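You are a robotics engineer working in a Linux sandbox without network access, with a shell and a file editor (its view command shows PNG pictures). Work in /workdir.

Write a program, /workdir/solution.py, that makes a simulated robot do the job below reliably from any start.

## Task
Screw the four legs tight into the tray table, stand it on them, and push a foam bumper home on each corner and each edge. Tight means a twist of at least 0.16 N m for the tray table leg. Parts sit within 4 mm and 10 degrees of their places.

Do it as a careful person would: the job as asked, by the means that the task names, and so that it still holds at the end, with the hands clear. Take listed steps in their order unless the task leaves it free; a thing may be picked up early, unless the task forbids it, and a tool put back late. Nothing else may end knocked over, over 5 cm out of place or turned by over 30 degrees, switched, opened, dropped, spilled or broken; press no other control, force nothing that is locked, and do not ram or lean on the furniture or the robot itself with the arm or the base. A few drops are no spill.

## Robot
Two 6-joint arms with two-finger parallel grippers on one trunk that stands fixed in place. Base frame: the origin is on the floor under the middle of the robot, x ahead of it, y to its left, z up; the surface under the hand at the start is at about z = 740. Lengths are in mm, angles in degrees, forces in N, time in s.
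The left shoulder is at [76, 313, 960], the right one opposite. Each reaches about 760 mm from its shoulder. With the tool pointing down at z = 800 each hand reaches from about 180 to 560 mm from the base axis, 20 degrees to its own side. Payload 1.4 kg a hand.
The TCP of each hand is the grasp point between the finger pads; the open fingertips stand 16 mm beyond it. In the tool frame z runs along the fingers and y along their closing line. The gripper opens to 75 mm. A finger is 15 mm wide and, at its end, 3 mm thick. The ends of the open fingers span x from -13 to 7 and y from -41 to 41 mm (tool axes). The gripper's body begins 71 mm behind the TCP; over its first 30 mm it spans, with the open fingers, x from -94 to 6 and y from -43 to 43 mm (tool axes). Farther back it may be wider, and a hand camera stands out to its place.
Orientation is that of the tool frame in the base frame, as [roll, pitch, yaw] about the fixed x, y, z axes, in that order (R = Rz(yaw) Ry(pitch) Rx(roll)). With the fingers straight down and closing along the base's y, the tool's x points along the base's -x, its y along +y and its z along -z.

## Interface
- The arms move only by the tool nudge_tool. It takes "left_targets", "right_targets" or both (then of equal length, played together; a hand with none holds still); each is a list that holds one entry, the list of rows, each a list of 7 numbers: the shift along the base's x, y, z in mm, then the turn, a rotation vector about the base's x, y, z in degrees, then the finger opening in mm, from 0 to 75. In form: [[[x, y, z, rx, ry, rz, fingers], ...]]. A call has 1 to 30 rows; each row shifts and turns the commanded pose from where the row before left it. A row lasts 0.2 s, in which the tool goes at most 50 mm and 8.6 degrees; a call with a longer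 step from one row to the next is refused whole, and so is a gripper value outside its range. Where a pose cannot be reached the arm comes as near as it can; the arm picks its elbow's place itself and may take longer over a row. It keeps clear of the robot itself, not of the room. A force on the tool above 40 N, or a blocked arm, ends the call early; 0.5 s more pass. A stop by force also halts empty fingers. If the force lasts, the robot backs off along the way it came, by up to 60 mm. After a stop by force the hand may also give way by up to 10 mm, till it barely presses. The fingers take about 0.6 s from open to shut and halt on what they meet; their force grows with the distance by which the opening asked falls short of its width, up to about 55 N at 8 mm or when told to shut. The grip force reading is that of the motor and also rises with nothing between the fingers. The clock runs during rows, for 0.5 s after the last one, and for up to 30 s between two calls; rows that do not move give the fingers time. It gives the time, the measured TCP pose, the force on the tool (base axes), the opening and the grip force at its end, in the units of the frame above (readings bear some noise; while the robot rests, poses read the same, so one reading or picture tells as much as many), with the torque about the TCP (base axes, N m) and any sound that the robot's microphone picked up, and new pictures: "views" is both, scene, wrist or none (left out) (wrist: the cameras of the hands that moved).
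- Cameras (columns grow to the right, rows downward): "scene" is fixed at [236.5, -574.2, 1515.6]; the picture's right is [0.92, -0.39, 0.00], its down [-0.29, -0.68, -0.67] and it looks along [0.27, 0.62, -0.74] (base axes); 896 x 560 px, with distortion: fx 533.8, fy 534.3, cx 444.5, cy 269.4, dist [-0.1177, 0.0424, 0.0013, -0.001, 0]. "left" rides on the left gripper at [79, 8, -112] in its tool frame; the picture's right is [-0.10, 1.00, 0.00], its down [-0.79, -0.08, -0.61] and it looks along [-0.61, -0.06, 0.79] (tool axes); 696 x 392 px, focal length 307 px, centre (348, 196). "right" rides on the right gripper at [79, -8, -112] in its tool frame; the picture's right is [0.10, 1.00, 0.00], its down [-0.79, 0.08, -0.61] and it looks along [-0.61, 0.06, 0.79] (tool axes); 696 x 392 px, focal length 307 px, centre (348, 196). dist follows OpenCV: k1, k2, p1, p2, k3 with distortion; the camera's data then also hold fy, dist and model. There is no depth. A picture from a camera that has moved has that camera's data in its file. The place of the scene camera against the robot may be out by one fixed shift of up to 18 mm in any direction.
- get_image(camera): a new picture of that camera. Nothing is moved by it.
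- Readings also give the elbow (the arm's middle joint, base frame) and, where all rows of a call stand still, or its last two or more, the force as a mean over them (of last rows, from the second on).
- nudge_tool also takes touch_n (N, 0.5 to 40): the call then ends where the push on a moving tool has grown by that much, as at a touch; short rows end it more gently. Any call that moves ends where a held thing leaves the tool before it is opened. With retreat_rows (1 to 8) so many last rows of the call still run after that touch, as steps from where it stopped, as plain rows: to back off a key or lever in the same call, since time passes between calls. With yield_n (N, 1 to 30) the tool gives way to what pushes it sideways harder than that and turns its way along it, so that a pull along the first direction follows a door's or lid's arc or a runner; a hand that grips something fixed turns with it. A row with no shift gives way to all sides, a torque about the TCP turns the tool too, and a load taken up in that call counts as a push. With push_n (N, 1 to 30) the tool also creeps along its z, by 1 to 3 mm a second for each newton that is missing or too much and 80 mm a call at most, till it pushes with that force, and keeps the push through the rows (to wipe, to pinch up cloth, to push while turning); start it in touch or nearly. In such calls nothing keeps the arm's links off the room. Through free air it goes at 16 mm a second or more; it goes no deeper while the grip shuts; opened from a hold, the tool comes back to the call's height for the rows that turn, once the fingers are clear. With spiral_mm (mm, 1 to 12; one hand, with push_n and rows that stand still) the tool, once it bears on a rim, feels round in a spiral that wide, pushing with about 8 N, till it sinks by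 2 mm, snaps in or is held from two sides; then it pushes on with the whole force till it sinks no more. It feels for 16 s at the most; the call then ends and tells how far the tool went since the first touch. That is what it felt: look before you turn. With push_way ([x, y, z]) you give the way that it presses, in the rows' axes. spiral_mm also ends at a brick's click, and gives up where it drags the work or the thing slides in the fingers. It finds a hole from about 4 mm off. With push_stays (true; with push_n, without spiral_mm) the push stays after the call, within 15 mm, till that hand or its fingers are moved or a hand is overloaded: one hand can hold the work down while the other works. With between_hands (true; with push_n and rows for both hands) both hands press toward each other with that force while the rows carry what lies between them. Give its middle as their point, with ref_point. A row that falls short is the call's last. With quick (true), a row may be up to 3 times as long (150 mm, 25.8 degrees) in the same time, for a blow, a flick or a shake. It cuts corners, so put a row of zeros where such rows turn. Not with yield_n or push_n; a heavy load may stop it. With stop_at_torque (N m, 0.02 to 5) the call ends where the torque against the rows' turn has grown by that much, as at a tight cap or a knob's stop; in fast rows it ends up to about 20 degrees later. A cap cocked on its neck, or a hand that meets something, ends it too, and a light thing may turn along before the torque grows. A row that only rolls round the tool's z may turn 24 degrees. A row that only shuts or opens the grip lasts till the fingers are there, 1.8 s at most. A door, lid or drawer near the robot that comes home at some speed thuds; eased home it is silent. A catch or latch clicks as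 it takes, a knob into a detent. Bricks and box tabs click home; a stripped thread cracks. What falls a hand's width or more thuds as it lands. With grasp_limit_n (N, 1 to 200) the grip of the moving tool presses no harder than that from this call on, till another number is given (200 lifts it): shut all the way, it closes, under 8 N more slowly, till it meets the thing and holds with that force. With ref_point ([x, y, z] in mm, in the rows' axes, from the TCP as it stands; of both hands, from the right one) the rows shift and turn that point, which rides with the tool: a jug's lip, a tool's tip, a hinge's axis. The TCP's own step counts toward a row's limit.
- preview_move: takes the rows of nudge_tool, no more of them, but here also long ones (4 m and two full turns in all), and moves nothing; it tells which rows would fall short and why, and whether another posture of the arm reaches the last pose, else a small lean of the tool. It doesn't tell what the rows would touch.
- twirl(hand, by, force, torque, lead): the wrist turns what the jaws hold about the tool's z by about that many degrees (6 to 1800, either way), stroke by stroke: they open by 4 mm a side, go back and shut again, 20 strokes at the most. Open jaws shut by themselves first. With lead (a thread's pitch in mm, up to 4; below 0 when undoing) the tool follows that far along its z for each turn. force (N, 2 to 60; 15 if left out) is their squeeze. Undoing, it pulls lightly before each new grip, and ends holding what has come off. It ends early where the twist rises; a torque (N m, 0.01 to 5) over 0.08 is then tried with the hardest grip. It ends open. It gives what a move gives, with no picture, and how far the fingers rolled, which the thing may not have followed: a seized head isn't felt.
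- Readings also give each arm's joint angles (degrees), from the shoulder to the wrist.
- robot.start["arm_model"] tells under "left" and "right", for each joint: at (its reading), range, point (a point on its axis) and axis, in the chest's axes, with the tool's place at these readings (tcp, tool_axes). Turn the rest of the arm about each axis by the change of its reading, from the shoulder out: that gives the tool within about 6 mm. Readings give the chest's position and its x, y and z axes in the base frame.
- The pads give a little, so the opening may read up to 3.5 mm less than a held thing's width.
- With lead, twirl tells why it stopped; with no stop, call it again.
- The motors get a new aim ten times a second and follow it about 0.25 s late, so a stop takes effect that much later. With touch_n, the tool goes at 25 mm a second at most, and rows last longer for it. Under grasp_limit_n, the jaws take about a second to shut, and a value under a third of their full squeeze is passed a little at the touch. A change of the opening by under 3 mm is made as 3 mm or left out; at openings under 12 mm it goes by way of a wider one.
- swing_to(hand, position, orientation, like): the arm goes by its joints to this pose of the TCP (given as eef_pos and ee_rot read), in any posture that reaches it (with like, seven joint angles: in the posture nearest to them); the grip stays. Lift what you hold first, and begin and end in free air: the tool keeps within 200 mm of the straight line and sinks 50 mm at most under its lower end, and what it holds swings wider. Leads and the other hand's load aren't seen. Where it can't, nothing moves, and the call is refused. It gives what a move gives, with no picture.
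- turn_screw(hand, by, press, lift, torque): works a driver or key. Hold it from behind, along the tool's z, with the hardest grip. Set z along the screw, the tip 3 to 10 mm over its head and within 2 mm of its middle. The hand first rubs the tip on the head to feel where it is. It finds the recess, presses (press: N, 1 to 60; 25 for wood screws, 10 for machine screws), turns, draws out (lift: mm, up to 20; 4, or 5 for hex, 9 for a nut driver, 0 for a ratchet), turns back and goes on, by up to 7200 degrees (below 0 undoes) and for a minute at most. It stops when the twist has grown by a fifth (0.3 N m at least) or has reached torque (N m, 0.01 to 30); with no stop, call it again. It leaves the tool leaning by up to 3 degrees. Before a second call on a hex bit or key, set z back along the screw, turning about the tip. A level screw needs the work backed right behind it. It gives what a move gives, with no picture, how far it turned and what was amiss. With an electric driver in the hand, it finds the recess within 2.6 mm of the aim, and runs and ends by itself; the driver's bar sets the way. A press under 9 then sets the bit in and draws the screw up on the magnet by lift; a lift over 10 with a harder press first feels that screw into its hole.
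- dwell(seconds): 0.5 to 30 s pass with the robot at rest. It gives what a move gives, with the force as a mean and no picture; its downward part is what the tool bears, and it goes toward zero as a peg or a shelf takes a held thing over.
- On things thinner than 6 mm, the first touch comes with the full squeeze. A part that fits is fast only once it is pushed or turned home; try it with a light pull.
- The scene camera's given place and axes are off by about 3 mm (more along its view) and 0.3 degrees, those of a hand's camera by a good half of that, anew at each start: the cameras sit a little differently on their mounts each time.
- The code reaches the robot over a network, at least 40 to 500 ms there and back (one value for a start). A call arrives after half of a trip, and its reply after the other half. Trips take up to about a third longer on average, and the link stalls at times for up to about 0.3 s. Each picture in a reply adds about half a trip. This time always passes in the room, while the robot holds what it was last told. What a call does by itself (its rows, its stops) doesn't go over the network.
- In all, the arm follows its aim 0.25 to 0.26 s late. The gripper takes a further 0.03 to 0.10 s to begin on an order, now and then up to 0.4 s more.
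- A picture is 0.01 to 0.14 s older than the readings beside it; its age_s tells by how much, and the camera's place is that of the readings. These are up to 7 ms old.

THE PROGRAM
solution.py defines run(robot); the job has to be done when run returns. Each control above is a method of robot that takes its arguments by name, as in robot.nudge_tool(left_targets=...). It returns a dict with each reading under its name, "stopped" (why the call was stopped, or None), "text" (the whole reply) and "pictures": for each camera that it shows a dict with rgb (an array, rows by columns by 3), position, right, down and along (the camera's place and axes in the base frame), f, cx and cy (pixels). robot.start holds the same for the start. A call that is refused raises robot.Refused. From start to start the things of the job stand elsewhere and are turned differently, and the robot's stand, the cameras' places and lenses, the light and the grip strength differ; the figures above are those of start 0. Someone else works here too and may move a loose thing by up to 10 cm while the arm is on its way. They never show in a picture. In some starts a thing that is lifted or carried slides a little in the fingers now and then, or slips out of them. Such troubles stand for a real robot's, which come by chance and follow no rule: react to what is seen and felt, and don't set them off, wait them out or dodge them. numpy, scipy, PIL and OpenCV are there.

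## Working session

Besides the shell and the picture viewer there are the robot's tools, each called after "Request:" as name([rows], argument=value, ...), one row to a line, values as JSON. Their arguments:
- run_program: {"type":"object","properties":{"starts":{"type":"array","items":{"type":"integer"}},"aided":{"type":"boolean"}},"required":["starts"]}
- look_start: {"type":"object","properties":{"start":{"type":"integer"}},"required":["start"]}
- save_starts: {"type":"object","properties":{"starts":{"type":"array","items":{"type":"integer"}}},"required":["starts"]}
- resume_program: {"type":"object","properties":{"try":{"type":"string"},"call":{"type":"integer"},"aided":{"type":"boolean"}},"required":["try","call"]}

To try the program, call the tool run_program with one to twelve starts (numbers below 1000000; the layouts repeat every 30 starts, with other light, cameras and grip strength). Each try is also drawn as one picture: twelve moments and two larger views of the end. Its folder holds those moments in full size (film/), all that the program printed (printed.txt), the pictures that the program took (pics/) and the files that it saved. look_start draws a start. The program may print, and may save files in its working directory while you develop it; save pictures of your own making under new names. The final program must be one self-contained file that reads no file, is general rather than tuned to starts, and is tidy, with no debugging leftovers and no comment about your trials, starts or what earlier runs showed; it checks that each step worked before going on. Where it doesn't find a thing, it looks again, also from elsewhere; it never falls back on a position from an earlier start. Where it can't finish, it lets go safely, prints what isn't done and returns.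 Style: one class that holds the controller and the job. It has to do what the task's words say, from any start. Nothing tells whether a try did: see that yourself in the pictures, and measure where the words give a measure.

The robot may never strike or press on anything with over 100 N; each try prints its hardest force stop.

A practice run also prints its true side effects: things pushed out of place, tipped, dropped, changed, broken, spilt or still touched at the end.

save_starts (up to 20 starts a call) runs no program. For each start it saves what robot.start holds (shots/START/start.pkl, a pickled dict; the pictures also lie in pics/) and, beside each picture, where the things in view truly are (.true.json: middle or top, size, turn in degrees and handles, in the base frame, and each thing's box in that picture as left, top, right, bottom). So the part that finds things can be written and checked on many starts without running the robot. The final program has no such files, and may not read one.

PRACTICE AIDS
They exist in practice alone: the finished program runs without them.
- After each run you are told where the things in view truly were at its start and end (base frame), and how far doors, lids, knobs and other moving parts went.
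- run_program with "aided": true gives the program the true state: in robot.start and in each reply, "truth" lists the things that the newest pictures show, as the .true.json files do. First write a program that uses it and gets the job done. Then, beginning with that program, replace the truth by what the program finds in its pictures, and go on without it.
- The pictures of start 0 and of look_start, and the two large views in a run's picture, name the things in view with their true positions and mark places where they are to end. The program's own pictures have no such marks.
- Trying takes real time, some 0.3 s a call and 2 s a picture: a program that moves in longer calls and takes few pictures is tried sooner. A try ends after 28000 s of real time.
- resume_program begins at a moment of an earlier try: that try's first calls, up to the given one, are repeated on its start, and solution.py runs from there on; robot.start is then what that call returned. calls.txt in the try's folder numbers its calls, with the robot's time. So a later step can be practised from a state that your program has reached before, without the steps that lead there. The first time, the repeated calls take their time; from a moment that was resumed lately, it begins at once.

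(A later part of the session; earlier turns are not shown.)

```bash
cd /workdir; cat src/a_geometry.py
```

```text
"""Assembles a tray table: four legs, a turn onto its feet, eight foam bumpers.

Lengths are in mm, angles in degrees, forces in N.  Poses are 4 x 4 matrices, and most helpers
take whole stacks of them.  One Kalman filter holds the errors of both arms and the poses of all
things; the hand cameras feed it with the outlines that they see.
"""
from types import SimpleNamespace

import cv2
import numpy as np
from scipy import ndimage
from scipy.spatial import ConvexHull
from scipy.spatial.transform import Rotation

RAD = np.pi / 180
X, Y, Z = np.eye(3)

# ---------------------------------------------------------------------------------------- poses


def shift(x, y, z):
    offset = np.stack(np.broadcast_arrays(x, y, z), -1)
    pose = np.tile(np.eye(4), offset.shape[:-1] + (1, 1))
    pose[..., :3, 3] = offset
    return pose


def spin(axis, angle):
    """A turn about the x (0), y (1) or z (2) axis."""
    angle = np.asarray(angle, float) * RAD
    pose = np.tile(np.eye(4), angle.shape + (1, 1))
    i, j = (axis + 1) % 3, (axis + 2) % 3
    pose[..., i, i] = pose[..., j, j] = np.cos(angle)
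    pose[..., j, i] = np.sin(angle)
    pose[..., i, j] = -np.sin(angle)
    return pose


def motion(twist):
    """The pose for a shift and a rotation vector."""
    pose = shift(*twist[:3])
    pose[:3, :3] = Rotation.from_rotvec(twist[3:], degrees=True).as_matrix()
    return pose


def difference(target, pose):
    """The shift and the rotation vector, in base axes, that take pose to target."""
    turn = target[..., :3, :3] @ np.swapaxes(pose[..., :3, :3], -1, -2)
    return np.concatenate([target[..., :3, 3] - pose[..., :3, 3],
                           Rotation.from_matrix(turn).as_rotvec(degrees=True)], -1)


def moved(pose, twist):
    """The pose shifted and turned about its own origin, in base axes."""
    return shift(*pose[:3, 3]) @ motion(np.asarray(twist, float)) @ shift(*-pose[:3, 3]) @ pose


def inverse(pose):
    return np.linalg.inv(pose)


def carry(pose, points):
    return points @ np.swapaxes(pose[..., :3, :3], -1, -2) + pose[..., None, :3, 3]


def adjoint(pose):
    """Takes a twist in the pose's frame to the frame that the pose is given in."""
    matrix = np.kron(np.eye(2), pose[:3, :3])
    matrix[:3, 3:] = np.cross(pose[:3, 3], pose[:3, :3].T).T * RAD
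    return matrix


def length(vectors):
    return np.linalg.norm(vectors, axis=-1)


def unit(vectors):
    return vectors / np.maximum(length(vectors), 1e-9)[..., None]


def heading(vector):
    return np.arctan2(vector[..., 1], vector[..., 0]) / RAD


def wrapped(angle, period=360):
    return (angle + period / 2) % period - period / 2


def aligning(vector, target):
    """The smallest rotation vector that takes one direction to another."""
    axis = np.cross(vector, target)
    return unit(axis) * np.arctan2(length(axis), vector @ target) / RAD


def grid(*values):
    """All combinations of the given values, as one flat array for each."""
    return [axis.ravel().astype(float) for axis in np.meshgrid(*values, indexing="ij")]


# ----------------------------------------------------------------------------------------- arms

HANDS = ("left", "right")
OTHER = {"left": "right", "right": "left"}
SIDE = {"left": 1.0, "right": -1.0}
BASE = {hand: np.array([60.0, 300 * SIDE[hand], 960.0]) for hand in HANDS}
LINKS = ((20, 0, 0), (0, 0, 264), (-60, 0, 245), (0, 0, 74), (0, 0, 0))
AXES = (2, 1, 1, 1, 0, 2)
TCP = (44, 0, 166.3)
LOWEST = np.array([-146, -86, 16, -87.5, -84, -117.0])
HIGHEST = np.array([146, 116, 173, 87.5, 84, 117.0])
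STIFFNESS = np.array([80, 80, 80, 5, 5, 5]) * RAD
FRICTION = np.array([0.4, 1.1, 0.9, 0.7, 0.7, 0.7])
LEAD_ROWS = np.array([0, 0, 0, 1.0, 1.0, 1.0])
FLEX = 0.06

# An arm's errors: joint zeros, sag under weight, backlash, slow drift, its base, its camera.
ZERO, SAG, PLAY, DRIFT, FOOT, MOUNT = (slice(6 * i, 6 * i + 6) for i in range(6))
ERROR_MEAN = np.array([[0, 0, 0, 0, 0, 0], [0, 0.04, -0.05, 0.7, 0.9, 0],
                       [-0.15, -0.08, 0, -0.08, -0.1, -0.29], [0, 0, 0, 0, 0, 0],
                       [0, 0, 0, 0, -0.8, -0.2], [0, 0, 0, 0, 0, 0]]).ravel()
ERROR_SPREAD = np.array([[0.7, 1.2, 1.5, 3.5, 2.8, 2.8], [0.01, 0.08, 0.08, 0.5, 0.5, 0.3],
                         [0.1, 0.1, 0.1, 0.1, 0.1, 0.15], [0.05, 0.06, 0.06, 0.13, 0.13, 0.18],
                         [14, 10, 6, 1, 1, 1], [1.2, 1.2, 1.2, 0.2, 0.2, 0.2]]).ravel()


def chain(hand, joints):
    """The frames of the six joints and of the tool."""
    frames = [shift(*BASE[hand]) @ spin(2, joints[..., 0])]
    for i, link in enumerate(LINKS, 1):
        frames.append(frames[-1] @ shift(*link) @ spin(AXES[i], joints[..., i]))
    return np.stack(frames + [frames[-1] @ shift(*TCP)], -3)


def tool(hand, joints):
    return chain(hand, joints)[..., 6, :, :]


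def solve(hand, pose):
    """The joint angles for a tool pose; a pose that is too far gets a straight elbow."""
    x, y, z = np.moveaxis((pose @ inverse(shift(*TCP)))[..., :3, 3] - BASE[hand], -1, 0)
    swivel = np.arctan2(y, x) / RAD
    local = spin(2, -swivel) @ pose
    pitch = (np.arctan2(local[..., 0, 2], local[..., 2, 2]) / RAD + 60) % 360 - 60
    side = np.arcsin(np.clip(-local[..., 1, 2], -1, 1)) / RAD
    roll = np.arctan2(local[..., 1, 0], local[..., 1, 1]) / RAD
    out, up = np.hypot(x, y) - 20 - 74 * np.sin(pitch * RAD), z - 74 * np.cos(pitch * RAD)
    fore = np.hypot(60, 245)
    bend = np.arccos(np.clip((out ** 2 + up ** 2 - 264 ** 2 - fore ** 2) / (528 * fore), -1, 1))
    shoulder = (np.arctan2(out, up) - np.arctan2(fore * np.sin(bend), 264 + fore * np.cos(bend)))
    shoulder, elbow = shoulder / RAD, (bend + np.arctan2(60, 245)) / RAD
    return np.stack([swivel, shoulder, elbow, pitch - shoulder - elbow, side, roll], -1)


def slack(joints):
    """How far the nearest joint is from its limit."""
    return np.minimum(joints - LOWEST, HIGHEST - joints).min(-1)


def joint_axes(frames):
    return np.stack([frames[..., i, :3, axis] for i, axis in enumerate(AXES)], -2)


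def torques(frames, point, force):
    """The joint torques, in N m, of a force that acts at a point."""
    lever = np.asarray(point)[..., None, :] - frames[..., :6, :3, 3]
    moment = np.cross(lever, np.asarray(force, float)[..., None, :])
    return (joint_axes(frames) * moment).sum(-1) / 1000


def own_weight(frames):
    """The joint torques from the weight of the arm."""
    masses = ((1, 1.5, (0, 0, 132)), (2, 1.0, (-30, 0, 122)), (3, 0.45, (0, 0, 37)),
              (4, 0.4, (0, 0, 15)), (5, 0.75, (8, 0, 65)))
    return sum(torques(frames, (frames[..., link, :, :] @ shift(*middle))[..., :3, 3],
                       -9.81 * mass * Z) * (np.arange(6) <= link) for link, mass, middle in masses)


def from_readings(hand, angles):
    sign = -SIDE[hand]
    return np.array([sign * angles[0], angles[1], angles[3], angles[4],
                     sign * (angles[5] - 90), sign * angles[6]], float)


def read_pose(reply, hand):
    pose = shift(*reply[hand + "_eef_pos"])
    pose[:3, :3] = Rotation.from_euler("xyz", reply[hand + "_ee_rot"], degrees=True).as_matrix()
    return pose


def to_readings(hand, joints):
    sign = -SIDE[hand]
    return [float(angle) for angle in (sign * joints[0], joints[1], 0, joints[2], joints[3],
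                                       sign * joints[4] + 90, sign * joints[5])]


def pointing_down(yaw, lean=0.0, side=0.0):
    """Fingers down with the camera behind them as seen along yaw, leaned by two angles."""
    return spin(2, yaw) @ spin(1, 180 - np.asarray(lean, float)) @ spin(0, side)


# --------------------------------------------------------------------------------------- things

DESK, BOARD_TOP = 740.0, 746.0
PLAIN, BLUE, FOAM, WOOD, LEG_WOOD, DARK, HIDDEN = range(7)
EDGE_BIAS = np.array([0, 1.0, 0.3, -0.15, 0.2, 0.2, 0])
BOARD_HALF, TRAY_HALF = np.array([175.0, 420.0]), np.array([165.0, 115.0, 6.0])
STUDS = np.array([[117, 67, 7.0], [-117, 67, 7], [-117, -67, 7], [117, -67, 7]])
LEG_RADIUS, FOOT_RADIUS, LEG_HALF, STUD_LENGTH, PLATE_RADIUS = 16.0, 14.0, 65.0, 15.0, 20.7
FOAM_BACK, FOAM_LIP, FOAM_HALF = 11.0, 19.0, 16.0


def block(xs, ys, zs):
    return np.stack(grid(xs, ys, zs), -1)


def drum(radii, zs, middle=(0, 0)):
    angles = np.arange(32) * np.pi / 16
    (angle, z), radius = grid(angles, zs), grid(angles, radii)[1]
    return np.stack([middle[0] + radius * np.cos(angle), middle[1] + radius * np.sin(angle), z], -1)


def convex(corners, colour):
    """A convex piece: its planes, and points on its edges with the normals on both sides."""
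    hull = ConvexHull(corners)
    samples = []
    for face, neighbours in enumerate(hull.neighbors):
        for k, other in enumerate(neighbours):
            normals = hull.equations[[face, other], :3]
            if other > face and normals[0] @ normals[1] < 0.9999:
                a, b = corners[np.delete(hull.simplices[face], k)]
                count = max(1, round(length(b - a) / 4))
                samples += [[a + (b - a) * (i + 0.5) / count, (b - a) / count, *normals,
                             unit(normals.sum(0))] for i in range(count)]
    middle = corners.mean(0)
    return SimpleNamespace(planes=np.unique(hull.equations.round(4), axis=0), colour=colour,
                           samples=np.array(samples), middle=middle,
                           radius=length(corners - middle).max())


def plate_rim(centre):
    """The circle where the tray's wood ends at a stud's plate."""
    angle = np.arange(32) * np.pi / 16
    radial = np.stack([np.cos(angle), np.sin(angle), 0 * angle], -1)
    samples = np.stack([centre - Z / 2 + PLATE_RADIUS * radial, np.cross(Z, radial) * 4,
                        0 * radial + Z, 0 * radial, -radial], 1)
    return SimpleNamespace(planes=None, colour=WOOD, samples=samples)


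def foam_pieces(end, is_corner=False):
    """Two lips and a back along x; the slot's floor lies at y = 0 and it opens to +y."""
    def line(y, z):
        if not is_corner:
            return [(-end, y, z), (end, y, z)]
        if y >= 0:
            return [(y, y, z), (end, y, z)]
        return [(y * np.sin(a), y * np.cos(a), z) for a in (0, np.pi / 8, np.pi / 4)] + [(end, y, z)]

    cos, sin = np.cos(np.linspace(0, np.pi / 2, 5)), np.sin(np.linspace(0, np.pi / 2, 5))
    lip = np.concatenate([np.c_[10 - FOAM_BACK - 10 * cos, FOAM_HALF - 10 + 10 * sin],
                          np.c_[FOAM_LIP - 4 + 4 * cos, FOAM_HALF - 4 + 4 * sin],
                          np.c_[FOAM_LIP - 4 + 4 * cos, 10 - 4 * sin]])
    back = np.stack(grid((-FOAM_BACK, 0), (-7, 7)), -1)
    return [np.concatenate([line(y, z) for y, z in profile]) for profile in (lip, lip * [1, -1], back)]


def solid(xs, ys, zs, is_round=False, frame=np.eye(4)):
    """A box or an upright drum that the arms keep clear of."""
    spans = np.array([xs, ys, zs], float)
    return SimpleNamespace(frame=frame @ shift(*spans.mean(1)), half=np.ptp(spans, axis=1) / 2,
                           is_round=is_round)


def shape(pieces, solids, rests, spacing=10):
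    """A kind of thing.  Rests are the ways it can lie on a level at z = 0."""
    seen = [piece for piece in pieces if piece.colour != PLAIN]
    samples = np.concatenate([piece.samples for piece in seen])
    colours = np.concatenate([[piece.colour] * len(piece.samples) for piece in seen])
    inside = samples[:, 0] - samples[:, 4] * spacing / 4
    if spacing > 30:
        inside[::2] = 0.7 * inside[::2] + 0.3 * inside.mean(0)
    chosen, distance = [], length(inside)
    for _ in range(56):
        chosen.append(np.argmax(distance))
        distance = np.minimum(distance, length(inside - inside[chosen[-1]]))
    spheres = []
    for part in solids:
        radius = max(part.half.min(), 12 if part.half.max() > 12 else 0)
        centres = block(*(np.linspace(-1, 1, int(np.ceil(span / radius * 1.6)) + 1) * span
                          for span in np.maximum(part.half - radius - 2, 0)))
        spheres.append(np.c_[carry(part.frame, centres), np.full(len(centres), radius + 2)])
    return SimpleNamespace(pieces=pieces, samples=samples, colours=colours, solids=solids,
                           probes=inside[chosen], probe_colours=colours[chosen], rests=rests,
                           spheres=np.concatenate(spheres or [np.zeros((0, 4))]), spacing=spacing)


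def make_shapes():
    across, tall, wide = (-FOAM_BACK, FOAM_LIP), (-FOAM_HALF, FOAM_HALF), (-LEG_RADIUS, LEG_RADIUS)
    flat, on_back = shift(0, 0, FOAM_HALF), shift(0, 0, FOAM_BACK) @ spin(0, 90)
    shapes = {}
    for kind, half in (("long bumper", 113), ("short bumper", 63)):
        shapes[kind] = shape([convex(piece, FOAM) for piece in foam_pieces(half)],
                             [solid((-half, half), across, tall)],
                             [flat, on_back, shift(0, 0, FOAM_LIP) @ spin(0, -90)])
    arm = foam_pieces(49, True)
    shapes["corner bumper"] = shape(
        [convex(piece, FOAM) for piece in arm + [piece[:, [1, 0, 2]] for piece in arm]],
        [solid((-FOAM_BACK, 49), across, tall), solid(across, (-FOAM_BACK, 49), tall)],
        [flat, on_back, shift(0, 0, 47) @ spin(0, -90) @ spin(2, 45)], spacing=8)
    shapes["leg"] = shape(
        [convex(drum((LEG_RADIUS, FOOT_RADIUS), (-LEG_HALF, 53)), LEG_WOOD),
         convex(drum((FOOT_RADIUS + 0.2, FOOT_RADIUS, FOOT_RADIUS - 1.2), (53, 63.8, LEG_HALF)), DARK)],
        [solid(wide, wide, (-LEG_HALF, LEG_HALF), True)],
        [shift(0, 0, 14) @ spin(0, 90), shift(0, 0, 30) @ spin(0, 70), shift(0, 0, 30) @ spin(0, 110),
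         shift(0, 0, LEG_HALF), shift(0, 0, LEG_HALF) @ spin(0, 180)])
    slab = np.concatenate([block((-165, 165), (-115, 115), (-4, 4)),
                           block((-163.2, 163.2), (-113.2, 113.2), (-6, 6))])
    shapes["tray"] = shape(
        [convex(slab, WOOD)] + [convex(drum([PLATE_RADIUS] * 2, (6, 7), stud), PLAIN) for stud in STUDS]
        + [plate_rim(stud) for stud in STUDS],
        [solid((-165, 165), (-115, 115), (-6, 6))]
        + [solid((x - 4, x + 4), (y - 4, y + 4), (z, z + STUD_LENGTH), True) for x, y, z in STUDS],
        [shift(0, 0, 6)], spacing=22)
    shapes["board"] = shape([convex(block((-175, 175), (-420, 420), (-6, 0)), BLUE)], [],
                            [np.eye(4)], spacing=40)
    sheet = shift(-96, 0, DESK - BOARD_TOP) @ spin(1, 26.8)
    drawings = ([(193, 193), (155, 224), (76, 193), (113, 163)], [(47, 90), (16, 108), (-46, 84), (-22, 63)],
                [(-85, 100), (-185, 100), (-185, 32), (-85, 32)])
    shapes["leaflet"] = shape(
        [convex(carry(sheet, block((0.5, 1), (-210, 210), (0, 297))), PLAIN)]
        + [convex(carry(sheet, np.array([(x, y, z) for x in (0, 0.3) for y, z in drawing])), WOOD)
           for drawing in drawings],
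        [solid((-2, 70), (-211, 211), (-40, 298), frame=sheet)], [np.eye(4)], spacing=25)
    return shapes


SHAPES = make_shapes()
PARTS = (["tray"] + [f"{kind} {i + 1}" for kind, count in
                     (("long bumper", 2), ("short bumper", 2), ("corner bumper", 4), ("leg", 4))
                     for i in range(count)])
```

```bash
cd /workdir; cat src/e_motion.py src/f_handling.py
```

```text
    # ------------------------------------------------------------------------------------ moving

    def read(self, reply):
        for hand, arm in self.arms.items():
            joints, finer = from_readings(hand, reply[hand + "_joint angles"]), solve(hand, read_pose(reply, hand))
            joints = finer if np.abs(finer - joints).max() < 0.4 else joints
            arm.width = reply[hand + "_grip_width"]
            if np.abs(joints - arm.joints).max() + np.abs(arm.command - joints - arm.lag).max() > 0.02:
                self.set_joints(hand, joints, arm.command - joints)

    def take_over(self, hand):
        """Commands the arm to where it is, so that its command is known again."""
        arm = self.arms[hand]
        arm.command = arm.aim = np.clip(arm.joints, LOWEST, HIGHEST)
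        arm.load, arm.way, arm.lag, arm.placed = np.zeros(6), np.zeros(6), np.zeros(6), None
        pose = tool(hand, arm.command)
        angles = Rotation.from_matrix(pose[:3, :3]).as_euler("xyz", degrees=True)
        try:
            self.read(self.robot.swing_to(hand=hand, position=pose[:3, 3].tolist(),
                                          orientation=angles.tolist(),
                                          like=to_readings(hand, arm.command)))
        except self.robot.Refused:
            pass

    def rows_for(self, tracks, hold):
        """Turns tracks of aims and loads into rows that make up for friction and the slow wrist."""
        commands = {}
        for hand, track in tracks.items():
            arm = self.arms[hand]
            track = np.concatenate([track, track[-1:].repeat(hold, 0)])
            steps = np.diff(track, axis=0)[:, :6]
            lead = np.concatenate([(steps[:-1] + steps[1:]) / 2, np.zeros((1, 6))]) * LEAD_ROWS
            commands[hand] = [arm.command]
            for point, step, ahead in zip(track[1:], steps, lead):
                arm.way = np.where(np.abs(step) > 0.01, np.sign(step), arm.way)
                commands[hand].append(np.clip(
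                    point[:6] + point[6:] + ahead + arm.bias + arm.way * arm.friction, LOWEST, HIGHEST))
            arm.aim, arm.load, arm.command = track[-1, :6], track[-1, 6:], commands[hand][-1]
        for _ in range(6):
            poses = {hand: tool(hand, np.array(joints)) for hand, joints in commands.items()}
            rows = {hand: difference(pose[1:], pose[:-1]) for hand, pose in poses.items()}
            too_long = np.any([(length(row[:, :3]) > 49) | (length(row[:, 3:]) > 8.5)
                               for row in rows.values()], 0)
            if not too_long.any():
                break
            for joints in commands.values():
                for i in np.flatnonzero(too_long)[::-1]:
                    joints.insert(i + 1, (joints[i] + joints[i + 1]) / 2)
        return {hand: np.c_[row, np.full(len(row), self.arms[hand].opening)] for hand, row in rows.items()}

    def send(self, rows, **options):
        """Plays rows; after a stop, takes the arms over where they are.  Tells why it stopped."""
        count = len(next(iter(rows.values())))
        for first in range(0, count, 30):
            targets = {hand + "_targets": [row[first:first + 30].tolist()] for hand, row in rows.items()}
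            self.reply = self.robot.nudge_tool(**targets, **options)
            self.read(self.reply)
            if self.reply["stopped"]:
                reply = self.reply
                for hand in rows:
                    self.take_over(hand)
                return reply["stopped"]
        return None

    def drive(self, paths, pace=1.0, hold=1, loads=None):
        """Moves arms together through joint angles.  Loads are command offsets that make forces."""
        points = {}
        for hand, path in paths.items():
            arm, path = self.arms[hand], np.reshape(path, (-1, 6))
            load = np.broadcast_to(0 if loads is None else loads[hand], path.shape)
            start = np.r_[arm.joints if loads is None else arm.aim, arm.load]
            points[hand] = np.vstack([start, np.c_[path, load]])
        rows_needed = 1e-3
        for hand, track in points.items():
            poses = tool(hand, track[:, :6] + track[:, 6:])
            steps = difference(poses[1:], poses[:-1])
            rows_needed = np.maximum(rows_needed, np.max(
                [length(steps[:, :3]) / 38, length(steps[:, 3:]) / 6.5,
                 np.abs(np.diff(track, axis=0)).max(1) / 7], 0) / pace)
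        clock = np.r_[0, np.cumsum(rows_needed)]
        parts = int(np.ceil(clock[-1] / 22))
        before = {hand: self.arms[hand].joints for hand in paths}
        for part in range(parts):
            count = int(np.ceil(clock[-1] / parts * 1.1 + min(clock[-1], 1.5) - 0.3)) or 1
            speeds = np.minimum(np.minimum(np.arange(count) + 1, count - np.arange(count)), 2.5)
            times = (part + np.r_[0, np.cumsum(speeds)] / speeds.sum()) * clock[-1] / parts
            tracks = {hand: np.transpose([np.interp(times, clock, column) for column in track.T])
                      for hand, track in points.items()}
            stopped = self.send(self.rows_for(tracks, hold if part == parts - 1 else 0))
            if stopped:
                raise RuntimeError(f"a move was stopped: {stopped}")
        if loads is None and hold >= 2:
            for hand in paths:
                self.learn_friction(hand, before[hand])

    def learn_friction(self, hand, before):
        arm = self.arms[hand]
        miss = np.clip(arm.aim - arm.joints, -0.8, 0.8) * (np.abs(arm.aim - before) > 0.05)
        arm.bias = np.clip(arm.bias + 0.55 * miss, -2.5, 2.5)
        arm.friction = np.clip(arm.friction + 0.3 * miss * arm.way, 0.4 * FRICTION, 1.8 * FRICTION)

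    def settle(self, hand, pose, tolerance=1.0, point=(0, 0, 0), tries=4):
        """Corrects the tool till a point that rides on it is in place; gives the miss that is left."""
        arm, tip = self.arms[hand], shift(*point)
        for attempt in range(tries + 1):
            miss = difference(pose @ tip, self.place(hand) @ tip)
            miss = max(length(miss[:3]), length(miss[3:]))
            if miss < tolerance or attempt == tries:
                return miss
            goal = self.joints_for(hand, pose, arm.lag)
            worth_it = np.abs(goal - arm.joints) > np.array([6, 7, 7, 10, 10, 20]) * tolerance / 100
            before = arm.joints
            self.send(self.rows_for({hand: np.c_[[np.where(worth_it, before, arm.aim),
                                                  np.where(worth_it, goal, arm.aim)], np.zeros((2, 6))]}, 2))
            self.learn_friction(hand, np.where(worth_it, before, arm.aim))

    def glide(self, hand, poses, pace=0.4, hold=2):
        """Moves the tool straight to a pose, or through several."""
        if poses.ndim == 2:
            poses = straight(self.place(hand), poses, 4)
        self.drive({hand: self.joint_path(hand, poses)}, pace, hold)

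    def joint_path(self, hand, poses, loads=0.0):
        """The readings along a way, with the backlash that each joint's direction brings."""
        arm = self.arms[hand]
        steps = np.diff(self.joints_for(hand, np.concatenate([[self.place(hand)], poses])), axis=0)
        ways = np.where(np.abs(steps) > 0.02, np.sign(steps), arm.way)
        return self.joints_for(hand, poses, ways * arm.friction + loads)

    def grip(self, hand, opening, **options):
        """Sets the fingers and gives the width that they come to."""
        self.arms[hand].opening = float(np.clip(opening, 0, 75))
        self.send({hand: np.array([[0] * 6 + [self.arms[hand].opening]] * 2)}, **options)
        return self.arms[hand].width

    def pictures(self, *hands):
        self.send({hand: np.array([[0] * 6 + [self.arms[hand].opening]]) for hand in hands}, views="wrist")
        return [self.view_of(hand, self.reply["pictures"][hand]) for hand in hands]

    def look(self, hand):
        """Takes a picture and tells how well it bears out each thing."""
        return self.absorb(self.pictures(hand)[0])

    # ---------------------------------------------------------------------------------- planning

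    def riders(self, name):
        """All things that move with this hand or thing."""
        return [rider for child, thing in self.things.items() if thing.parent == name
                for rider in [child] + self.riders(child)]

    def spheres_of(self, names, frame=None):
        """The spheres that cover these things, in the frame of a hand, a thing or the base."""
        return np.concatenate([np.zeros((0, 4))] + [
            placed_spheres(inverse(self.place(frame)) @ self.place(name),
                           SHAPES[self.things[name].kind].spheres) for name in names])

    def spheres_now(self, hand):
        return arm_spheres(self.arm_now(hand)[0], self.arms[hand].width)

    def clearance(self, spheres, ignore=(), floor=True):
        """The least distance of each set of spheres from the things, the desk and the robot's stand."""
        gaps = [gap_to(part, np.eye(4), spheres) for part in ROBOT_SOLIDS]
        if floor:
            board = np.abs(spheres[..., :2] - self.place("board" if self.things else None)[:2, 3])
            level = np.where((board < [178, 423] + spheres[..., 3:]).all(-1), BOARD_TOP, DESK)
            gaps.append(spheres[..., 2] - spheres[..., 3] - level)
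        flat = spheres.reshape(-1, 4)
        low, high = (flat[:, :3] - flat[:, 3:]).min(0), (flat[:, :3] + flat[:, 3:]).max(0)
        for name, thing in self.things.items():
            pose = self.place(name)
            for part in SHAPES[thing.kind].solids if name not in ignore else ():
                middle = (pose @ part.frame)[:3, 3]
                if length(middle - np.clip(middle, low, high)) < length(part.half) + 40:
                    gaps.append(gap_to(part, pose, spheres))
        return np.min(gaps, (0, -1))

    def arm_clearance(self, hand, joints, opening, ignore=(), other=True):
        """The clearance of an arm at these readings; what it holds isn't counted."""
        spheres = arm_spheres(self.frames(hand, joints), opening)
        spheres[..., 3] += np.clip(spheres[..., 3] - 6, 0, 4)
        gaps = self.clearance(spheres, list(ignore) + self.riders(hand))
        if other:
            others = np.concatenate([self.spheres_now(OTHER[hand])[::2]])
            gaps = np.minimum(gaps, between(spheres[..., ::2, :], others) - 25)
        return gaps

    def way_clearance(self, hand, joints):
        """The clearance of an arm and of what it holds, at each of these readings."""
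        arm, riders = self.arms[hand], self.riders(hand)
        gaps = self.arm_clearance(hand, joints, max(arm.width, arm.opening))
        if riders:
            spheres = placed_spheres(self.frames(hand, joints)[..., 6, :, :], self.spheres_of(riders, hand))
            gaps = np.minimum(gaps, self.clearance(spheres, riders))
            gaps = np.minimum(gaps, between(spheres, self.spheres_now(OTHER[hand])[::2]) - 15)
        return gaps

    def route(self, hand, goal):
        """A path of joint angles to the goal that keeps clear of everything, or None."""
        start = self.arms[hand].joints
        ends = np.array([start, goal])
        end_gaps, poses = self.way_clearance(hand, ends), self.frames(hand, ends)[:, 6]

        def raised(end, height):
            options = self.joints_for(hand, shift(0, 0, height * np.array([1, 0.75, 0.5])) @ poses[end])
            fine = slack(options) > -25
            return np.clip(options[np.argmax(fine)], LOWEST + 2, HIGHEST - 2) if fine.any() else ends[end]

        detours = [[]] + [[raised(0, first), raised(1, second)] for first, second in
                          ((40, 40), (100, 40), (40, 100), (100, 100), (170, 170))]
        for _ in range(60):
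            middle = (start + goal) / 2 + self.random.normal([0, -20, -10, 0, 0, 0], [15, 15, 15, 15, 15, 30])
            detours.append([raised(0, self.random.uniform(0, 120)), np.clip(middle, LOWEST + 5, HIGHEST - 5),
                            raised(1, self.random.uniform(0, 120))])
        best, least = None, -8
        for detour in detours:
            path = subdivided(np.array([start, *detour, goal]), 2.5)
            run = np.r_[0, np.cumsum(length(np.diff(tool(hand, path)[:, :3, 3], axis=0)))]
            needed = np.minimum(22, np.minimum(end_gaps[0] - 2 + run / 6, end_gaps[1] - 2 + (run[-1] - run) / 6))
            spare = (self.way_clearance(hand, path) - needed).min()
            if spare > least:
                best, least = path[1:], spare
            if spare >= 0:
                break
        return best

    def travel(self, hand, goal, hold=1):
        """Takes an arm to these joint angles, moving the other one out of the way if need be."""
        other = OTHER[hand]
        path = None
        if self.arm_clearance(hand, goal, self.arms[hand].opening) > min(
                20, self.arm_clearance(hand, goal, self.arms[hand].opening, other=False) - 1):
            path = self.route(hand, goal)
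        if path is None and not self.arms[other].held and not self.is_parked(other):
            self.park(other)
        path = self.route(hand, goal) if path is None else path
        if path is None:
            raise RuntimeError(f"the {hand} arm has no free way")
        self.drive({hand: path}, 0.85 if self.arms[hand].held else 1.0, hold)

    def is_parked(self, hand):
        return np.abs(self.arms[hand].joints - PARKED * MIRROR[hand]).max() < 6

    def park(self, hand):
        if not self.is_parked(hand):
            path = self.route(hand, PARKED * MIRROR[hand])
            if path is None:
                raise RuntimeError(f"the {hand} arm has no free way back")
            self.drive({hand: path}, hold=0)

    def rate(self, hand, poses):
        """The joint angles for sequences of poses, and how awkward each is: infinite if out of reach."""
        rough = solve(hand, inverse(self.footing(hand)) @ poses) - self.arms[hand].errors[ZERO]
        room = slack(rough).min(-1)
        cost = (np.maximum(9 - room, 0) ** 2 / 20 + (np.abs(rough[..., 4]).max(-1) / 70) ** 4
                + (np.abs(rough[..., 5]).max(-1) / 130) ** 2)
        return rough, np.where(room > 2.5, cost, np.inf)

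    def feasible(self, hand, poses, costs, opening, ignore=(), margin=2.5, most=400):
        """The costs of sequences of poses, with awkwardness and closeness added; the cheapest only."""
        joints, awkward = self.rate(hand, poses)
        costs, checked = costs + awkward, np.full(len(poses), np.inf)
        order = np.argsort(costs)[:min(most, np.isfinite(costs).sum())]
        if len(order):
            gaps = self.arm_clearance(hand, joints[order], opening, ignore, other=False).min(-1)
            checked[order] = np.where(gaps > margin, costs[order] + 4 / np.maximum(gaps, 1), np.inf)
        return checked

    # ----------------------------------------------------------------------------------- finding

    def survey(self):
        """Looks over the desk from several sides, finds all things and calibrates the arms."""
        for hand in HANDS:
            self.take_over(hand)
            self.arms[hand].opening = 0.0
        views = []
        for joints in SURVEY:
            self.drive({hand: joints * MIRROR[hand] for hand in HANDS}, hold=2)
            views += self.pictures(*HANDS)
        if not self.search("board", views):
            raise RuntimeError("the work board was not found")
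        for name in PARTS[:1] + ["leaflet"] + PARTS[1:]:
            self.search(name, views)
        self.revisit(views, list(self.things))
        self.views = views


    def viewpoint(self, hand, points, ignore, facing=None, unlike=None):
        """Joint angles from which the hand's camera sees these points well, and their cost."""
        arm, middle, count = self.arms[hand], points.mean(0), 5000
        spots = middle + self.random.uniform((-260, -260, 30), (200, 260, 280), (count, 3))
        yaw, lean, side, roll = self.random.uniform((-25, -5, -30, -110), (25, 60, 30, 110), (count, 4)).T
        poses = shift(*spots.T) @ pointing_down(heading(spots - BASE[hand]) + yaw, lean, side) @ spin(2, roll)
        joints, costs = self.rate(hand, poses[:, None])
        joints, costs, cameras = (part[np.isfinite(costs)] for part in (joints[:, 0], costs, poses @ arm.lens))
        mask = gripper_mask(hand, arm.opening, arm.size)
        mask[:12] = mask[:, :20] = mask[:, -20:] = True
        shown = sample(mask.astype(np.uint8), project(arm, cameras, points), smooth=False, border=1) == 0
        eyes = cameras[:, :3, 3]
        costs = costs / 4 + np.abs(length(eyes - middle) - 170) / 60 + np.abs(joints - arm.joints).max(1) / 60
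        if facing is not None:
            costs += 8 * np.maximum(0.72 - unit(eyes - middle) @ facing, 0)
        if unlike is not None:
            costs += 8 * np.maximum(unit(eyes - middle) @ unit(unlike - middle) - 0.75, 0)
        best = np.argsort(costs - 12 * shown.mean(1))[:80]
        if not len(best):
            return None, np.inf
        spheres = self.spheres_of([name for name in self.things if name not in ignore])
        sight = points - eyes[best, None]
        offsets = spheres[:, :3] - eyes[best, None]
        along = np.clip(unit(sight) @ np.swapaxes(offsets, 1, 2), 0, length(sight)[..., None] - 8)
        misses = length(offsets[:, None] - along[..., None] * unit(sight)[:, :, None]) - spheres[:, 3] + 3
        costs = costs[best] + 12 * (1 - (shown[best] & (misses.min(2) > 0)).mean(1))
        costs[self.arm_clearance(hand, joints[best], arm.opening, other=False) < 28] = np.inf
        return joints[best[np.argmin(costs)]], costs.min()

    def look_at(self, points, ignore, hands=HANDS, **wishes):
        """Looks at some points with whichever free hand sees them best."""
        options = {hand: self.viewpoint(hand, points, ignore, **wishes)
                   for hand in hands if not self.arms[hand].held}
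        hand = min(options, key=lambda hand: options[hand][1])
        if not np.isfinite(options[hand][1]):
            raise RuntimeError("no place to look from")
        self.travel(hand, options[hand][0], hold=2)
        return self.look(hand)

    def inspect(self, name, **wishes):
        """Looks at a thing; tells whether it is where it was believed to be."""
        points = carry(self.place(name), SHAPES[self.things[name].kind].probes[:14])
        return self.is_seen(name, self.look_at(points, [name] + self.riders(name), **wishes))

    def is_seen(self, name, support):
        return name in support and support[name].share > 0.62 and support[name].worst > 0.45

    # ---------------------------------------------------------------------------------- handling

    def reach(self, hand, name, grasp, opening, back):
        """Brings the open fingers round a thing; the grasp is given in the thing's frame."""
        self.arms[hand].opening = opening
        before = self.place(name) @ grasp
        self.travel(hand, self.joints_for(hand, before @ shift(0, 0, -back)), hold=2)
        support = self.look(hand)
        if self.things[name].lost or name in support and support[name].share < 0.5:
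            raise RuntimeError(f"the {name} is not where it was")
        pose = self.place(name) @ grasp
        miss = difference(pose, before)
        if length(miss[:3]) > 8 or length(miss[3:]) > 10:
            raise RuntimeError(f"the {name} has moved")
        self.glide(hand, pose @ shift(0, 0, -back * np.linspace(0.75, 0, 4)), 0.5)
        return pose

    def clasp(self, hand, name, width, squeeze=200):
        """Shuts the fingers on a thing that is this wide."""
        if abs(self.grip(hand, 0, grasp_limit_n=squeeze) - width + 1) > 4:
            raise RuntimeError(f"the {hand} hand missed the {name}")
        self.arms[hand].held = name

    def lift(self, hand, name, height):
        """Lifts what has been clasped and sees how it sits in the fingers."""
        self.attach(name, hand)
        self.loosen(name, (0.6, 1, 0.6, 1, 1, 1), self.place(hand))
        self.glide(hand, shift(0, 0, height) @ self.place(hand), 0.5)
        return self.look(hand)
```

```bash
cd /workdir; cat src/d_estimate.py
```

```text
class Assembler:
    """The estimate of the scene, the control of the arms, and the job."""

    def __init__(self, robot):
        self.robot = robot
        self.arms, self.things, self.views = {}, {}, []
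        self.random = np.random.default_rng(0)
        self.cov = np.diag(np.tile(ERROR_SPREAD, 2) ** 2)
        for i, hand in enumerate(HANDS):
            start, picture = robot.start, robot.start["pictures"][hand]
            grip, camera = read_pose(start, hand), shift(*picture["position"])
            camera[:3, :3] = Rotation.from_matrix(np.transpose(
                [picture["right"], picture["down"], picture["along"]])).as_matrix()
            joints = from_readings(hand, start[hand + "_joint angles"])
            self.arms[hand] = SimpleNamespace(
                errors=ERROR_MEAN.copy(), block=slice(36 * i, 36 * i + 36),
                lens=inverse(grip) @ camera, reference=board_colour(picture["rgb"]),
                size=picture["rgb"].shape[:2], focal=picture["f"],
                centre=np.array([picture["cx"], picture["cy"]]) - 0.5, joints=joints, lag=np.zeros(6),
                command=joints, aim=joints, load=np.zeros(6), way=np.zeros(6), bias=np.zeros(6),
                friction=FRICTION.copy(), opening=75.0, width=start[hand + "_grip_width"],
                held=None, placed=None)

    # ------------------------------------------------------------------------------- the estimate

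    def joint_error(self, hand, joints, lag):
        errors = self.arms[hand].errors
        return (errors[ZERO] + errors[DRIFT] + errors[SAG] * own_weight(chain(hand, joints))
                + errors[PLAY] * np.clip(lag / (0.8 * FRICTION), -1, 1) - FLEX * lag)

    def footing(self, hand):
        return shift(*BASE[hand]) @ motion(self.arms[hand].errors[FOOT]) @ shift(*-BASE[hand])

    def frames(self, hand, joints, lag=0.0):
        """Where the links truly are at these readings."""
        return self.footing(hand) @ chain(hand, joints + self.joint_error(hand, joints, lag))

    def joints_for(self, hand, poses, lag=0.0):
        """The readings at which the tool truly has these poses."""
        true = solve(hand, inverse(self.footing(hand)) @ poses)
        return true - self.joint_error(hand, true - self.arms[hand].errors[ZERO], lag)

    def arm_now(self, hand):
        arm = self.arms[hand]
        if arm.placed is None:
            frames = self.frames(hand, arm.joints, arm.lag)
            axes = joint_axes(frames)
            screws = np.c_[np.cross(frames[:6, :3, 3], axes) * RAD, axes].T
            arm.placed = frames, np.hstack([
                screws, screws * own_weight(chain(hand, arm.joints)),
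                screws * np.clip(arm.lag / (0.8 * FRICTION), -1, 1), screws,
                adjoint(shift(*BASE[hand])), np.zeros((6, 6))])
        return arm.placed

    def place(self, name):
        """The pose of a hand or a thing in the base frame."""
        if name is None:
            return np.eye(4)
        if name in HANDS:
            return self.arm_now(name)[0][6]
        return self.place(self.things[name].parent) @ self.things[name].pose

    def twist(self, name):
        """How a hand or a thing moves with each number of the filter's state."""
        if name in self.things:
            matrix = self.twist(self.things[name].parent)
            matrix[:, self.things[name].block] += adjoint(self.place(name))
            return matrix
        matrix = np.zeros((6, len(self.cov)))
        if name in HANDS:
            matrix[:, self.arms[name].block] = self.arm_now(name)[1]
        return matrix

    def camera(self, hand):
        arm = self.arms[hand]
        return self.place(hand) @ arm.lens @ motion(arm.errors[MOUNT])

    def set_joints(self, hand, joints, lag):
        """Takes new readings; the further the arm has moved, the less of its drift is known."""
        arm = self.arms[hand]
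        kept = np.exp(-np.abs(joints - arm.joints).max() / 30 - 0.02)
        index = np.arange(len(self.cov))[arm.block][DRIFT]
        self.cov[index] *= kept
        self.cov[:, index] *= kept
        self.cov[index, index] += (1 - kept ** 2) * ERROR_SPREAD[DRIFT] ** 2
        arm.errors[DRIFT] *= kept
        arm.joints, arm.lag, arm.placed = joints, lag, None

    def correct(self, step):
        for arm in self.arms.values():
            arm.errors, arm.placed = arm.errors + step[arm.block], None
        for thing in self.things.values():
            thing.pose = thing.pose @ motion(step[thing.block])

    def observe(self, rows, residuals, spread):
        """A measurement that is linear in the filter's state."""
        noise = np.diag(np.broadcast_to(spread, len(rows)) ** 2)
        gain = self.cov @ rows.T @ np.linalg.inv(rows @ self.cov @ rows.T + noise)
        self.cov = self.cov - gain @ rows @ self.cov
        self.correct(gain @ residuals)

    def snapshot(self):
        return (self.cov.copy(), {hand: arm.errors.copy() for hand, arm in self.arms.items()},
                {name: SimpleNamespace(**vars(thing)) for name, thing in self.things.items()})

    def restore(self, snapshot):
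        self.cov = snapshot[0].copy()
        for hand, arm in self.arms.items():
            arm.errors, arm.placed = snapshot[1][hand].copy(), None
        self.things = {name: SimpleNamespace(**vars(thing)) for name, thing in snapshot[2].items()}

    def put(self, name, pose, spread):
        """Takes a thing to be at this pose, whatever was believed before."""
        if name not in self.things:
            size = len(self.cov)
            self.cov = np.pad(self.cov, (0, 6))
            self.things[name] = SimpleNamespace(kind=name.rstrip(" 1234"), seat=None,
                                                block=slice(size, size + 6))
        thing = self.things[name]
        thing.pose, thing.parent, thing.lost = pose, None, False
        self.cov[thing.block] = self.cov[:, thing.block] = 0
        self.loosen(name, spread)

    def loosen(self, name, spread, frame=None):
        """Allows for a thing having moved: along and about the axes of a frame or of the base."""
        pose, index = self.place(name), self.things[name].block
        mixing = adjoint(inverse(pose) @ (shift(*pose[:3, 3]) if frame is None else frame)) * spread
        self.cov[index, index] += mixing @ mixing.T

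    def attach(self, name, parent):
        """From now on the thing moves with this hand or thing, or stays where it is."""
        thing, pose = self.things[name], self.place(name)
        change = np.eye(len(self.cov))
        change[thing.block] += adjoint(inverse(pose)) @ (self.twist(thing.parent) - self.twist(parent))
        self.cov = change @ self.cov @ change.T
        thing.pose, thing.parent = inverse(self.place(parent)) @ pose, parent

    def constrain(self, name, parent, frame, twist, spread):
        """The thing lies by this twist, in the frame's axes, from where it is believed to be."""
        known = np.isfinite(spread)
        rows = adjoint(inverse(frame)) @ (self.twist(name) - self.twist(parent))
        self.observe(rows[known], np.asarray(twist)[known], np.asarray(spread)[known])

    def ground(self, points, but=None):
        """The height of the desk, the board or the flat tray under each point."""
        local = carry(inverse(self.place("board")), points)
        level = np.where((np.abs(local[..., :2]) < BOARD_HALF).all(-1), BOARD_TOP, DESK)
        if "tray" in self.things and but != "tray" and abs(self.place("tray")[2, 2]) > 0.99:
            local, top = carry(inverse(self.place("tray")), points), self.place("tray")[2, 3] + TRAY_HALF[2]
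            level = np.where((np.abs(local[..., :2]) < TRAY_HALF[:2] - 2).all(-1)
                             & (points[..., 2] > top - 8), top, level)
        return level

    def lowest(self, name):
        """The point of a thing, with what is fixed to it, that is nearest to the ground; its height."""
        points = np.concatenate([carry(self.place(part), SHAPES[self.things[part].kind].samples[:, 0])
                                 for part in [name] + self.riders(name)])
        heights = points[:, 2] - self.ground(points, name)
        return points[np.argmin(heights)], heights.min()

    def touches_ground(self, name, spread=0.4):
        point, height = self.lowest(name)
        if abs(height) < 12:
            self.constrain(name, None, shift(*point), -height * np.r_[Z, 0, 0, 0],
                           [np.inf, np.inf, spread, np.inf, np.inf, np.inf])

    def stands_upright(self, name):
        """The thing rests on the ground with its z axis upward or downward."""
        pose = self.place(name)
        self.constrain(name, None, shift(*pose[:3, 3]),
                       np.r_[0, 0, 0, aligning(pose[:3, 2] * np.sign(pose[2, 2]), Z)],
                       [np.inf, np.inf, np.inf, 0.15, 0.15, np.inf])
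        self.touches_ground(name, 0.25)

    # ------------------------------------------------------------------------------------ seeing

    def view_of(self, hand, picture):
        arm = self.arms[hand]
        rgb = picture["rgb"].astype(np.float32)
        colours = classify(rgb, arm.reference)
        colours[gripper_mask(hand, arm.width, colours.shape)] = HIDDEN
        shades = np.dstack([rgb[..., 0] - rgb[..., 1], rgb[..., 2] - rgb[..., 1], 0.35 * rgb[..., 1]])
        return SimpleNamespace(hand=hand, joints=arm.joints, lag=arm.lag, colours=colours,
                               shades=shades, light=rgb[..., 1].copy(), focal=arm.focal, centre=arm.centre,
                               spheres=self.spheres_now(OTHER[hand]))

    def cast(self, view, pixels):
        """What each pixel should show: the thing's name, the colour and the depth."""
        camera = self.camera(view.hand)
        directions = rays(view, camera, pixels)
        depths = np.full(len(pixels), np.inf)
        names, colours = np.full(len(pixels), "", object), np.full(len(pixels), PLAIN)
        for name, thing in self.things.items():
            eye = inverse(self.place(name)) @ camera
            local = rays(view, eye, pixels)
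            for piece in SHAPES[thing.kind].pieces:
                if piece.planes is not None and not thing.lost:
                    depth = entry_depth(piece, eye[:3, 3], local)
                    nearer = depth < depths
                    depths[nearer], names[nearer], colours[nearer] = depth[nearer], name, piece.colour
        offsets = view.spheres[:, :3] - camera[:3, 3]
        along = unit(directions) @ offsets.T
        covered = ((length(offsets) ** 2 - along ** 2 < (view.spheres[:, 3] + 6) ** 2) & (along > 0)
                   & (along < (depths * length(directions))[:, None])).any(1)
        names[covered], colours[covered] = "", HIDDEN
        return names, colours, depths

    def outlines(self, view, names):
        """The parts of the things' outlines that nothing hides and that stand out in colour."""
        camera = self.camera(view.hand)
        whole = {name: silhouette(view, camera, SHAPES[self.things[name].kind], self.place(name))
                 for name in names}
        probes = [project(view, camera, carry(self.place(name), points))[:, None]
                  + normals[:, None] * np.array([[-1.5], [1.5], [4.0]])
                  for name, (points, normals, _, _) in whole.items()]
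        if not probes:
            return {}
        shown, colours, _ = (found.reshape(-1, 3) for found in
                             self.cast(view, np.concatenate(probes).reshape(-1, 2)))
        outlines, first = {}, 0
        for name, parts in whole.items():
            rows, colour = slice(first, first + len(parts[0])), parts[2]
            first = rows.stop
            keep = ((shown[rows, 0] == name) & (colours[rows, 0] == colour)
                    & BORDERS[colour[:, None], colours[rows, 1:]].all(1))
            if keep.sum() > 2:
                outlines[name] = [part[keep] for part in (*parts, colours[rows, 1])]
        return outlines

    def fit(self, view, names):
        """Updates the filter with these things' outlines; tells how well each was borne out."""
        arm, total, widest = self.arms[view.hand], np.zeros(len(self.cov)), np.inf
        for share in (1, 0.6, 0.35, 0.2, 0.1, 0, 0):
            if share and widest < 3.5:
                continue
            if widest > 5:
                outlines = self.outlines(view, names)
            camera, camera_twist = self.camera(view.hand), self.twist(view.hand)
            camera_twist[:, arm.block][:, MOUNT] = adjoint(camera)
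            information, pull = np.zeros_like(self.cov), np.zeros_like(total)
            support, widest = {}, 0
            for name, (points, normals, colours, spans, beyond) in outlines.items():
                world = carry(self.place(name), points)
                pixels, depth = project(view, camera, world), (world - camera[:3, 3]) @ camera[:3, 2]
                slope = np.c_[view.focal * normals, -((pixels - view.centre) * normals).sum(1)]
                slope = slope @ camera[:3, :3].T / np.maximum(depth, 10)[:, None]
                rows = np.c_[slope, np.cross(world, slope) * RAD]
                relative = self.twist(name) - camera_twist
                spread = np.sqrt(np.abs((rows @ (relative @ self.cov @ relative.T) * rows).sum(1)))
                reach = 2.6 + share * np.minimum(2.5 * spread, 36)
                distance, found = find_edges(view, pixels, normals, colours, beyond, reach)
                weights = (found * spans / (1 + spans.sum() / 400) / 12
                           / (0.12 + ((reach - 2.6) / 3) ** 2) / (1 + (3.5 * distance / reach) ** 2))
                weights *= 0.03 if name == "leaflet" and len(names) > 1 else 1
                information += relative.T @ (rows.T * weights @ rows) @ relative
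                pull += relative.T @ (rows.T @ (weights * distance))
                support[name] = agreement(normals, spans, found & (np.abs(distance) < 1.6))
                widest = max(widest, reach.max())
            system = np.eye(len(total)) + self.cov @ information
            step = np.linalg.solve(system, self.cov @ (pull + information @ total)) - total
            self.correct(step)
            total += step
        self.cov = np.linalg.solve(system, self.cov)
        self.cov = (self.cov + self.cov.T) / 2
        return support

    def revisit(self, views, names):
        """Fits things in earlier views."""
        now = {hand: (arm.joints, arm.lag) for hand, arm in self.arms.items()}
        supports = []
        for view in views:
            self.set_joints(view.hand, view.joints, view.lag)
            supports.append(self.fit(view, names))
        for hand in HANDS:
            self.set_joints(hand, *now[hand])
        return supports

    def unexplained(self, view):
        """The view with what known things account for blanked, its camera, and their depths."""
        arm, (rows, columns) = self.arms[view.hand], view.colours.shape
        now = arm.joints, arm.lag
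        arm.joints, arm.lag, arm.placed = view.joints, view.lag, None
        pixels = np.stack(grid(np.arange(1.5, rows, 4), np.arange(1.5, columns, 4))[::-1], -1)
        names, expected, depths = (found.reshape(-1, columns // 4) for found in self.cast(view, pixels))
        camera = self.camera(view.hand)
        (arm.joints, arm.lag), arm.placed = now, None

        def covering(mask):
            return ndimage.binary_dilation(mask).repeat(4, 0).repeat(4, 1)[:rows, :columns]

        colours = view.colours.copy()
        if self.is_known("tray") and self.is_known("leaflet"):
            colours[(colours == WOOD) & ~covering((names == "tray") | (names == "leaflet"))] = LEG_WOOD
        for colour in (FOAM, LEG_WOOD, DARK):
            colours[covering(expected == colour) & (colours == colour)] = HIDDEN
        if not self.is_known("leaflet"):
            colours[covering(names == "tray")] = PLAIN
        colours[covering(expected == HIDDEN)] = HIDDEN
        colours[covering(names == "leaflet") & (colours == FOAM)] = PLAIN
        depths = np.where(names == "board", 9999, np.minimum(depths, 9999)).astype(np.float32)
        return SimpleNamespace(colours=colours, depths=depths, camera=camera, light=view.light,
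                               focal=view.focal, centre=view.centre)

    def is_known(self, name):
        return name in self.things and not self.things[name].lost

    def levels(self):
        """The heights on which a loose thing may lie."""
        if self.is_known("tray"):
            return [BOARD_TOP, self.place("tray")[2, 3] + TRAY_HALF[2]]
        return [BOARD_TOP]

    def search(self, name, views, rests=None):
        """Looks for a thing among what the views show and no known thing accounts for."""
        kind = SHAPES[name.rstrip(" 1234")]
        if name in self.things:
            self.things[name].lost = True
        blanked = [self.unexplained(view) for view in views]
        yaws = {"board": [0], "leaflet": [-30, -15, 0, 15, 30]}.get(name, np.arange(0, 360, 15))
        starts = []
        for level in self.levels():
            for rest in kind.rests if rests is None else rests:
                height = level + rest[2, 3]
                spots = seeds(blanked, kind, height)
                if level > BOARD_TOP:
                    local = carry(inverse(self.place("tray")), spots)
                    spots = spots[(np.abs(local[:, :2]) < TRAY_HALF[:2]).all(1)]
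                turns = spin(2, [0] if name.startswith("leg") and abs(rest[2, 2]) > 0.9 else yaws)
                starts.append((shift(*spots.T)[:, None] @ turns @ shift(0, 0, -rest[2, 3]) @ rest)
                              .reshape(-1, 4, 4))
        spread = np.array([min(kind.spacing / 2, 10)] * 2 + [0, 0, 0, 2 if name == "board" else 6])
        if kind.spacing < 20:
            spread[2:5] = (2.5, 4, 4) if name.startswith("leg") else (1, 1, 1)
        starts = np.concatenate(starts)
        if not len(starts):
            return False
        before, best, most = self.snapshot(), None, -np.inf
        for pose, score in zip(*best_matches(blanked, kind, starts, spread, self.random)):
            if score < (0.4 if kind.spacing < 30 else 0.1):
                continue
            if name.startswith(("long", "short")):
                pose = slot_turned_right(blanked, pose, kind.solids[0].half[0])
            self.put(name, pose, spread + [1, 1, 0.4, 0.15, 0.15, 0] if name != "board" else (15, 20, 0, 0, 0, 2))
            if name.startswith("leg") and abs(pose[2, 2]) > 0.9:
                self.stands_upright(name)
            elif name.startswith("leg"):
                self.loosen(name, (0, 0, 8, 0, 0, 0), pose)
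            nearest = [views[i] for i in np.argsort([-match([view], kind, pose)[0] for view in blanked])]
            self.revisit(nearest[:3], [name])
            if name in PARTS:
                self.touches_ground(name)
            supports = [support[name] for support in self.revisit(nearest, [name]) if name in support]
            evidence = sum(found.pixels * (found.share + found.worst - 0.8) for found in supports)
            self.note(name, score, evidence, supports)
            if evidence > most:
                best, most = self.snapshot(), evidence
            self.restore(before)
        if most > 40:
            self.restore(best)
        return most > 40

    def note(self, *a):
        pass

    def absorb(self, view):
        """Brings the estimate up to date with a new view, allowing for things that have moved."""
        self.views = self.views[-9:] + [view]
        names = [name for name, thing in self.things.items() if not thing.lost]
        before = self.snapshot()
        support = self.fit(view, names)
        doubtful = [name for name, found in support.items()
                    if name != "board" and found.pixels > 40
                    and (found.share < 0.15 if name == "leaflet" else found.worst < 0.45)]
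        failed = []
        for _ in range(2 if doubtful else 0):
            self.restore(before)
            for name in set(doubtful) - set(failed):
                free = self.things[name].seat is None
                self.loosen(name, (7, 7, 2, 2, 2, 5) if free else (2, 2, 2, 1, 1, 1))
            second = self.fit(view, [name for name in names if name not in failed])
            support.update(second)
            if failed:
                break
            failed = [name for name in doubtful if name not in second or second[name].worst < 0.55]
            if not failed:
                break
        for name in set(doubtful) - set(failed):
            if name in PARTS and self.things[name].parent is None:
                self.touches_ground(name)
        for name in failed:
            thing = self.things[name]
            if thing.parent is None and support[name].pixels > 80 and support[name].share < 0.5:
                thing.lost = True
        return support
```

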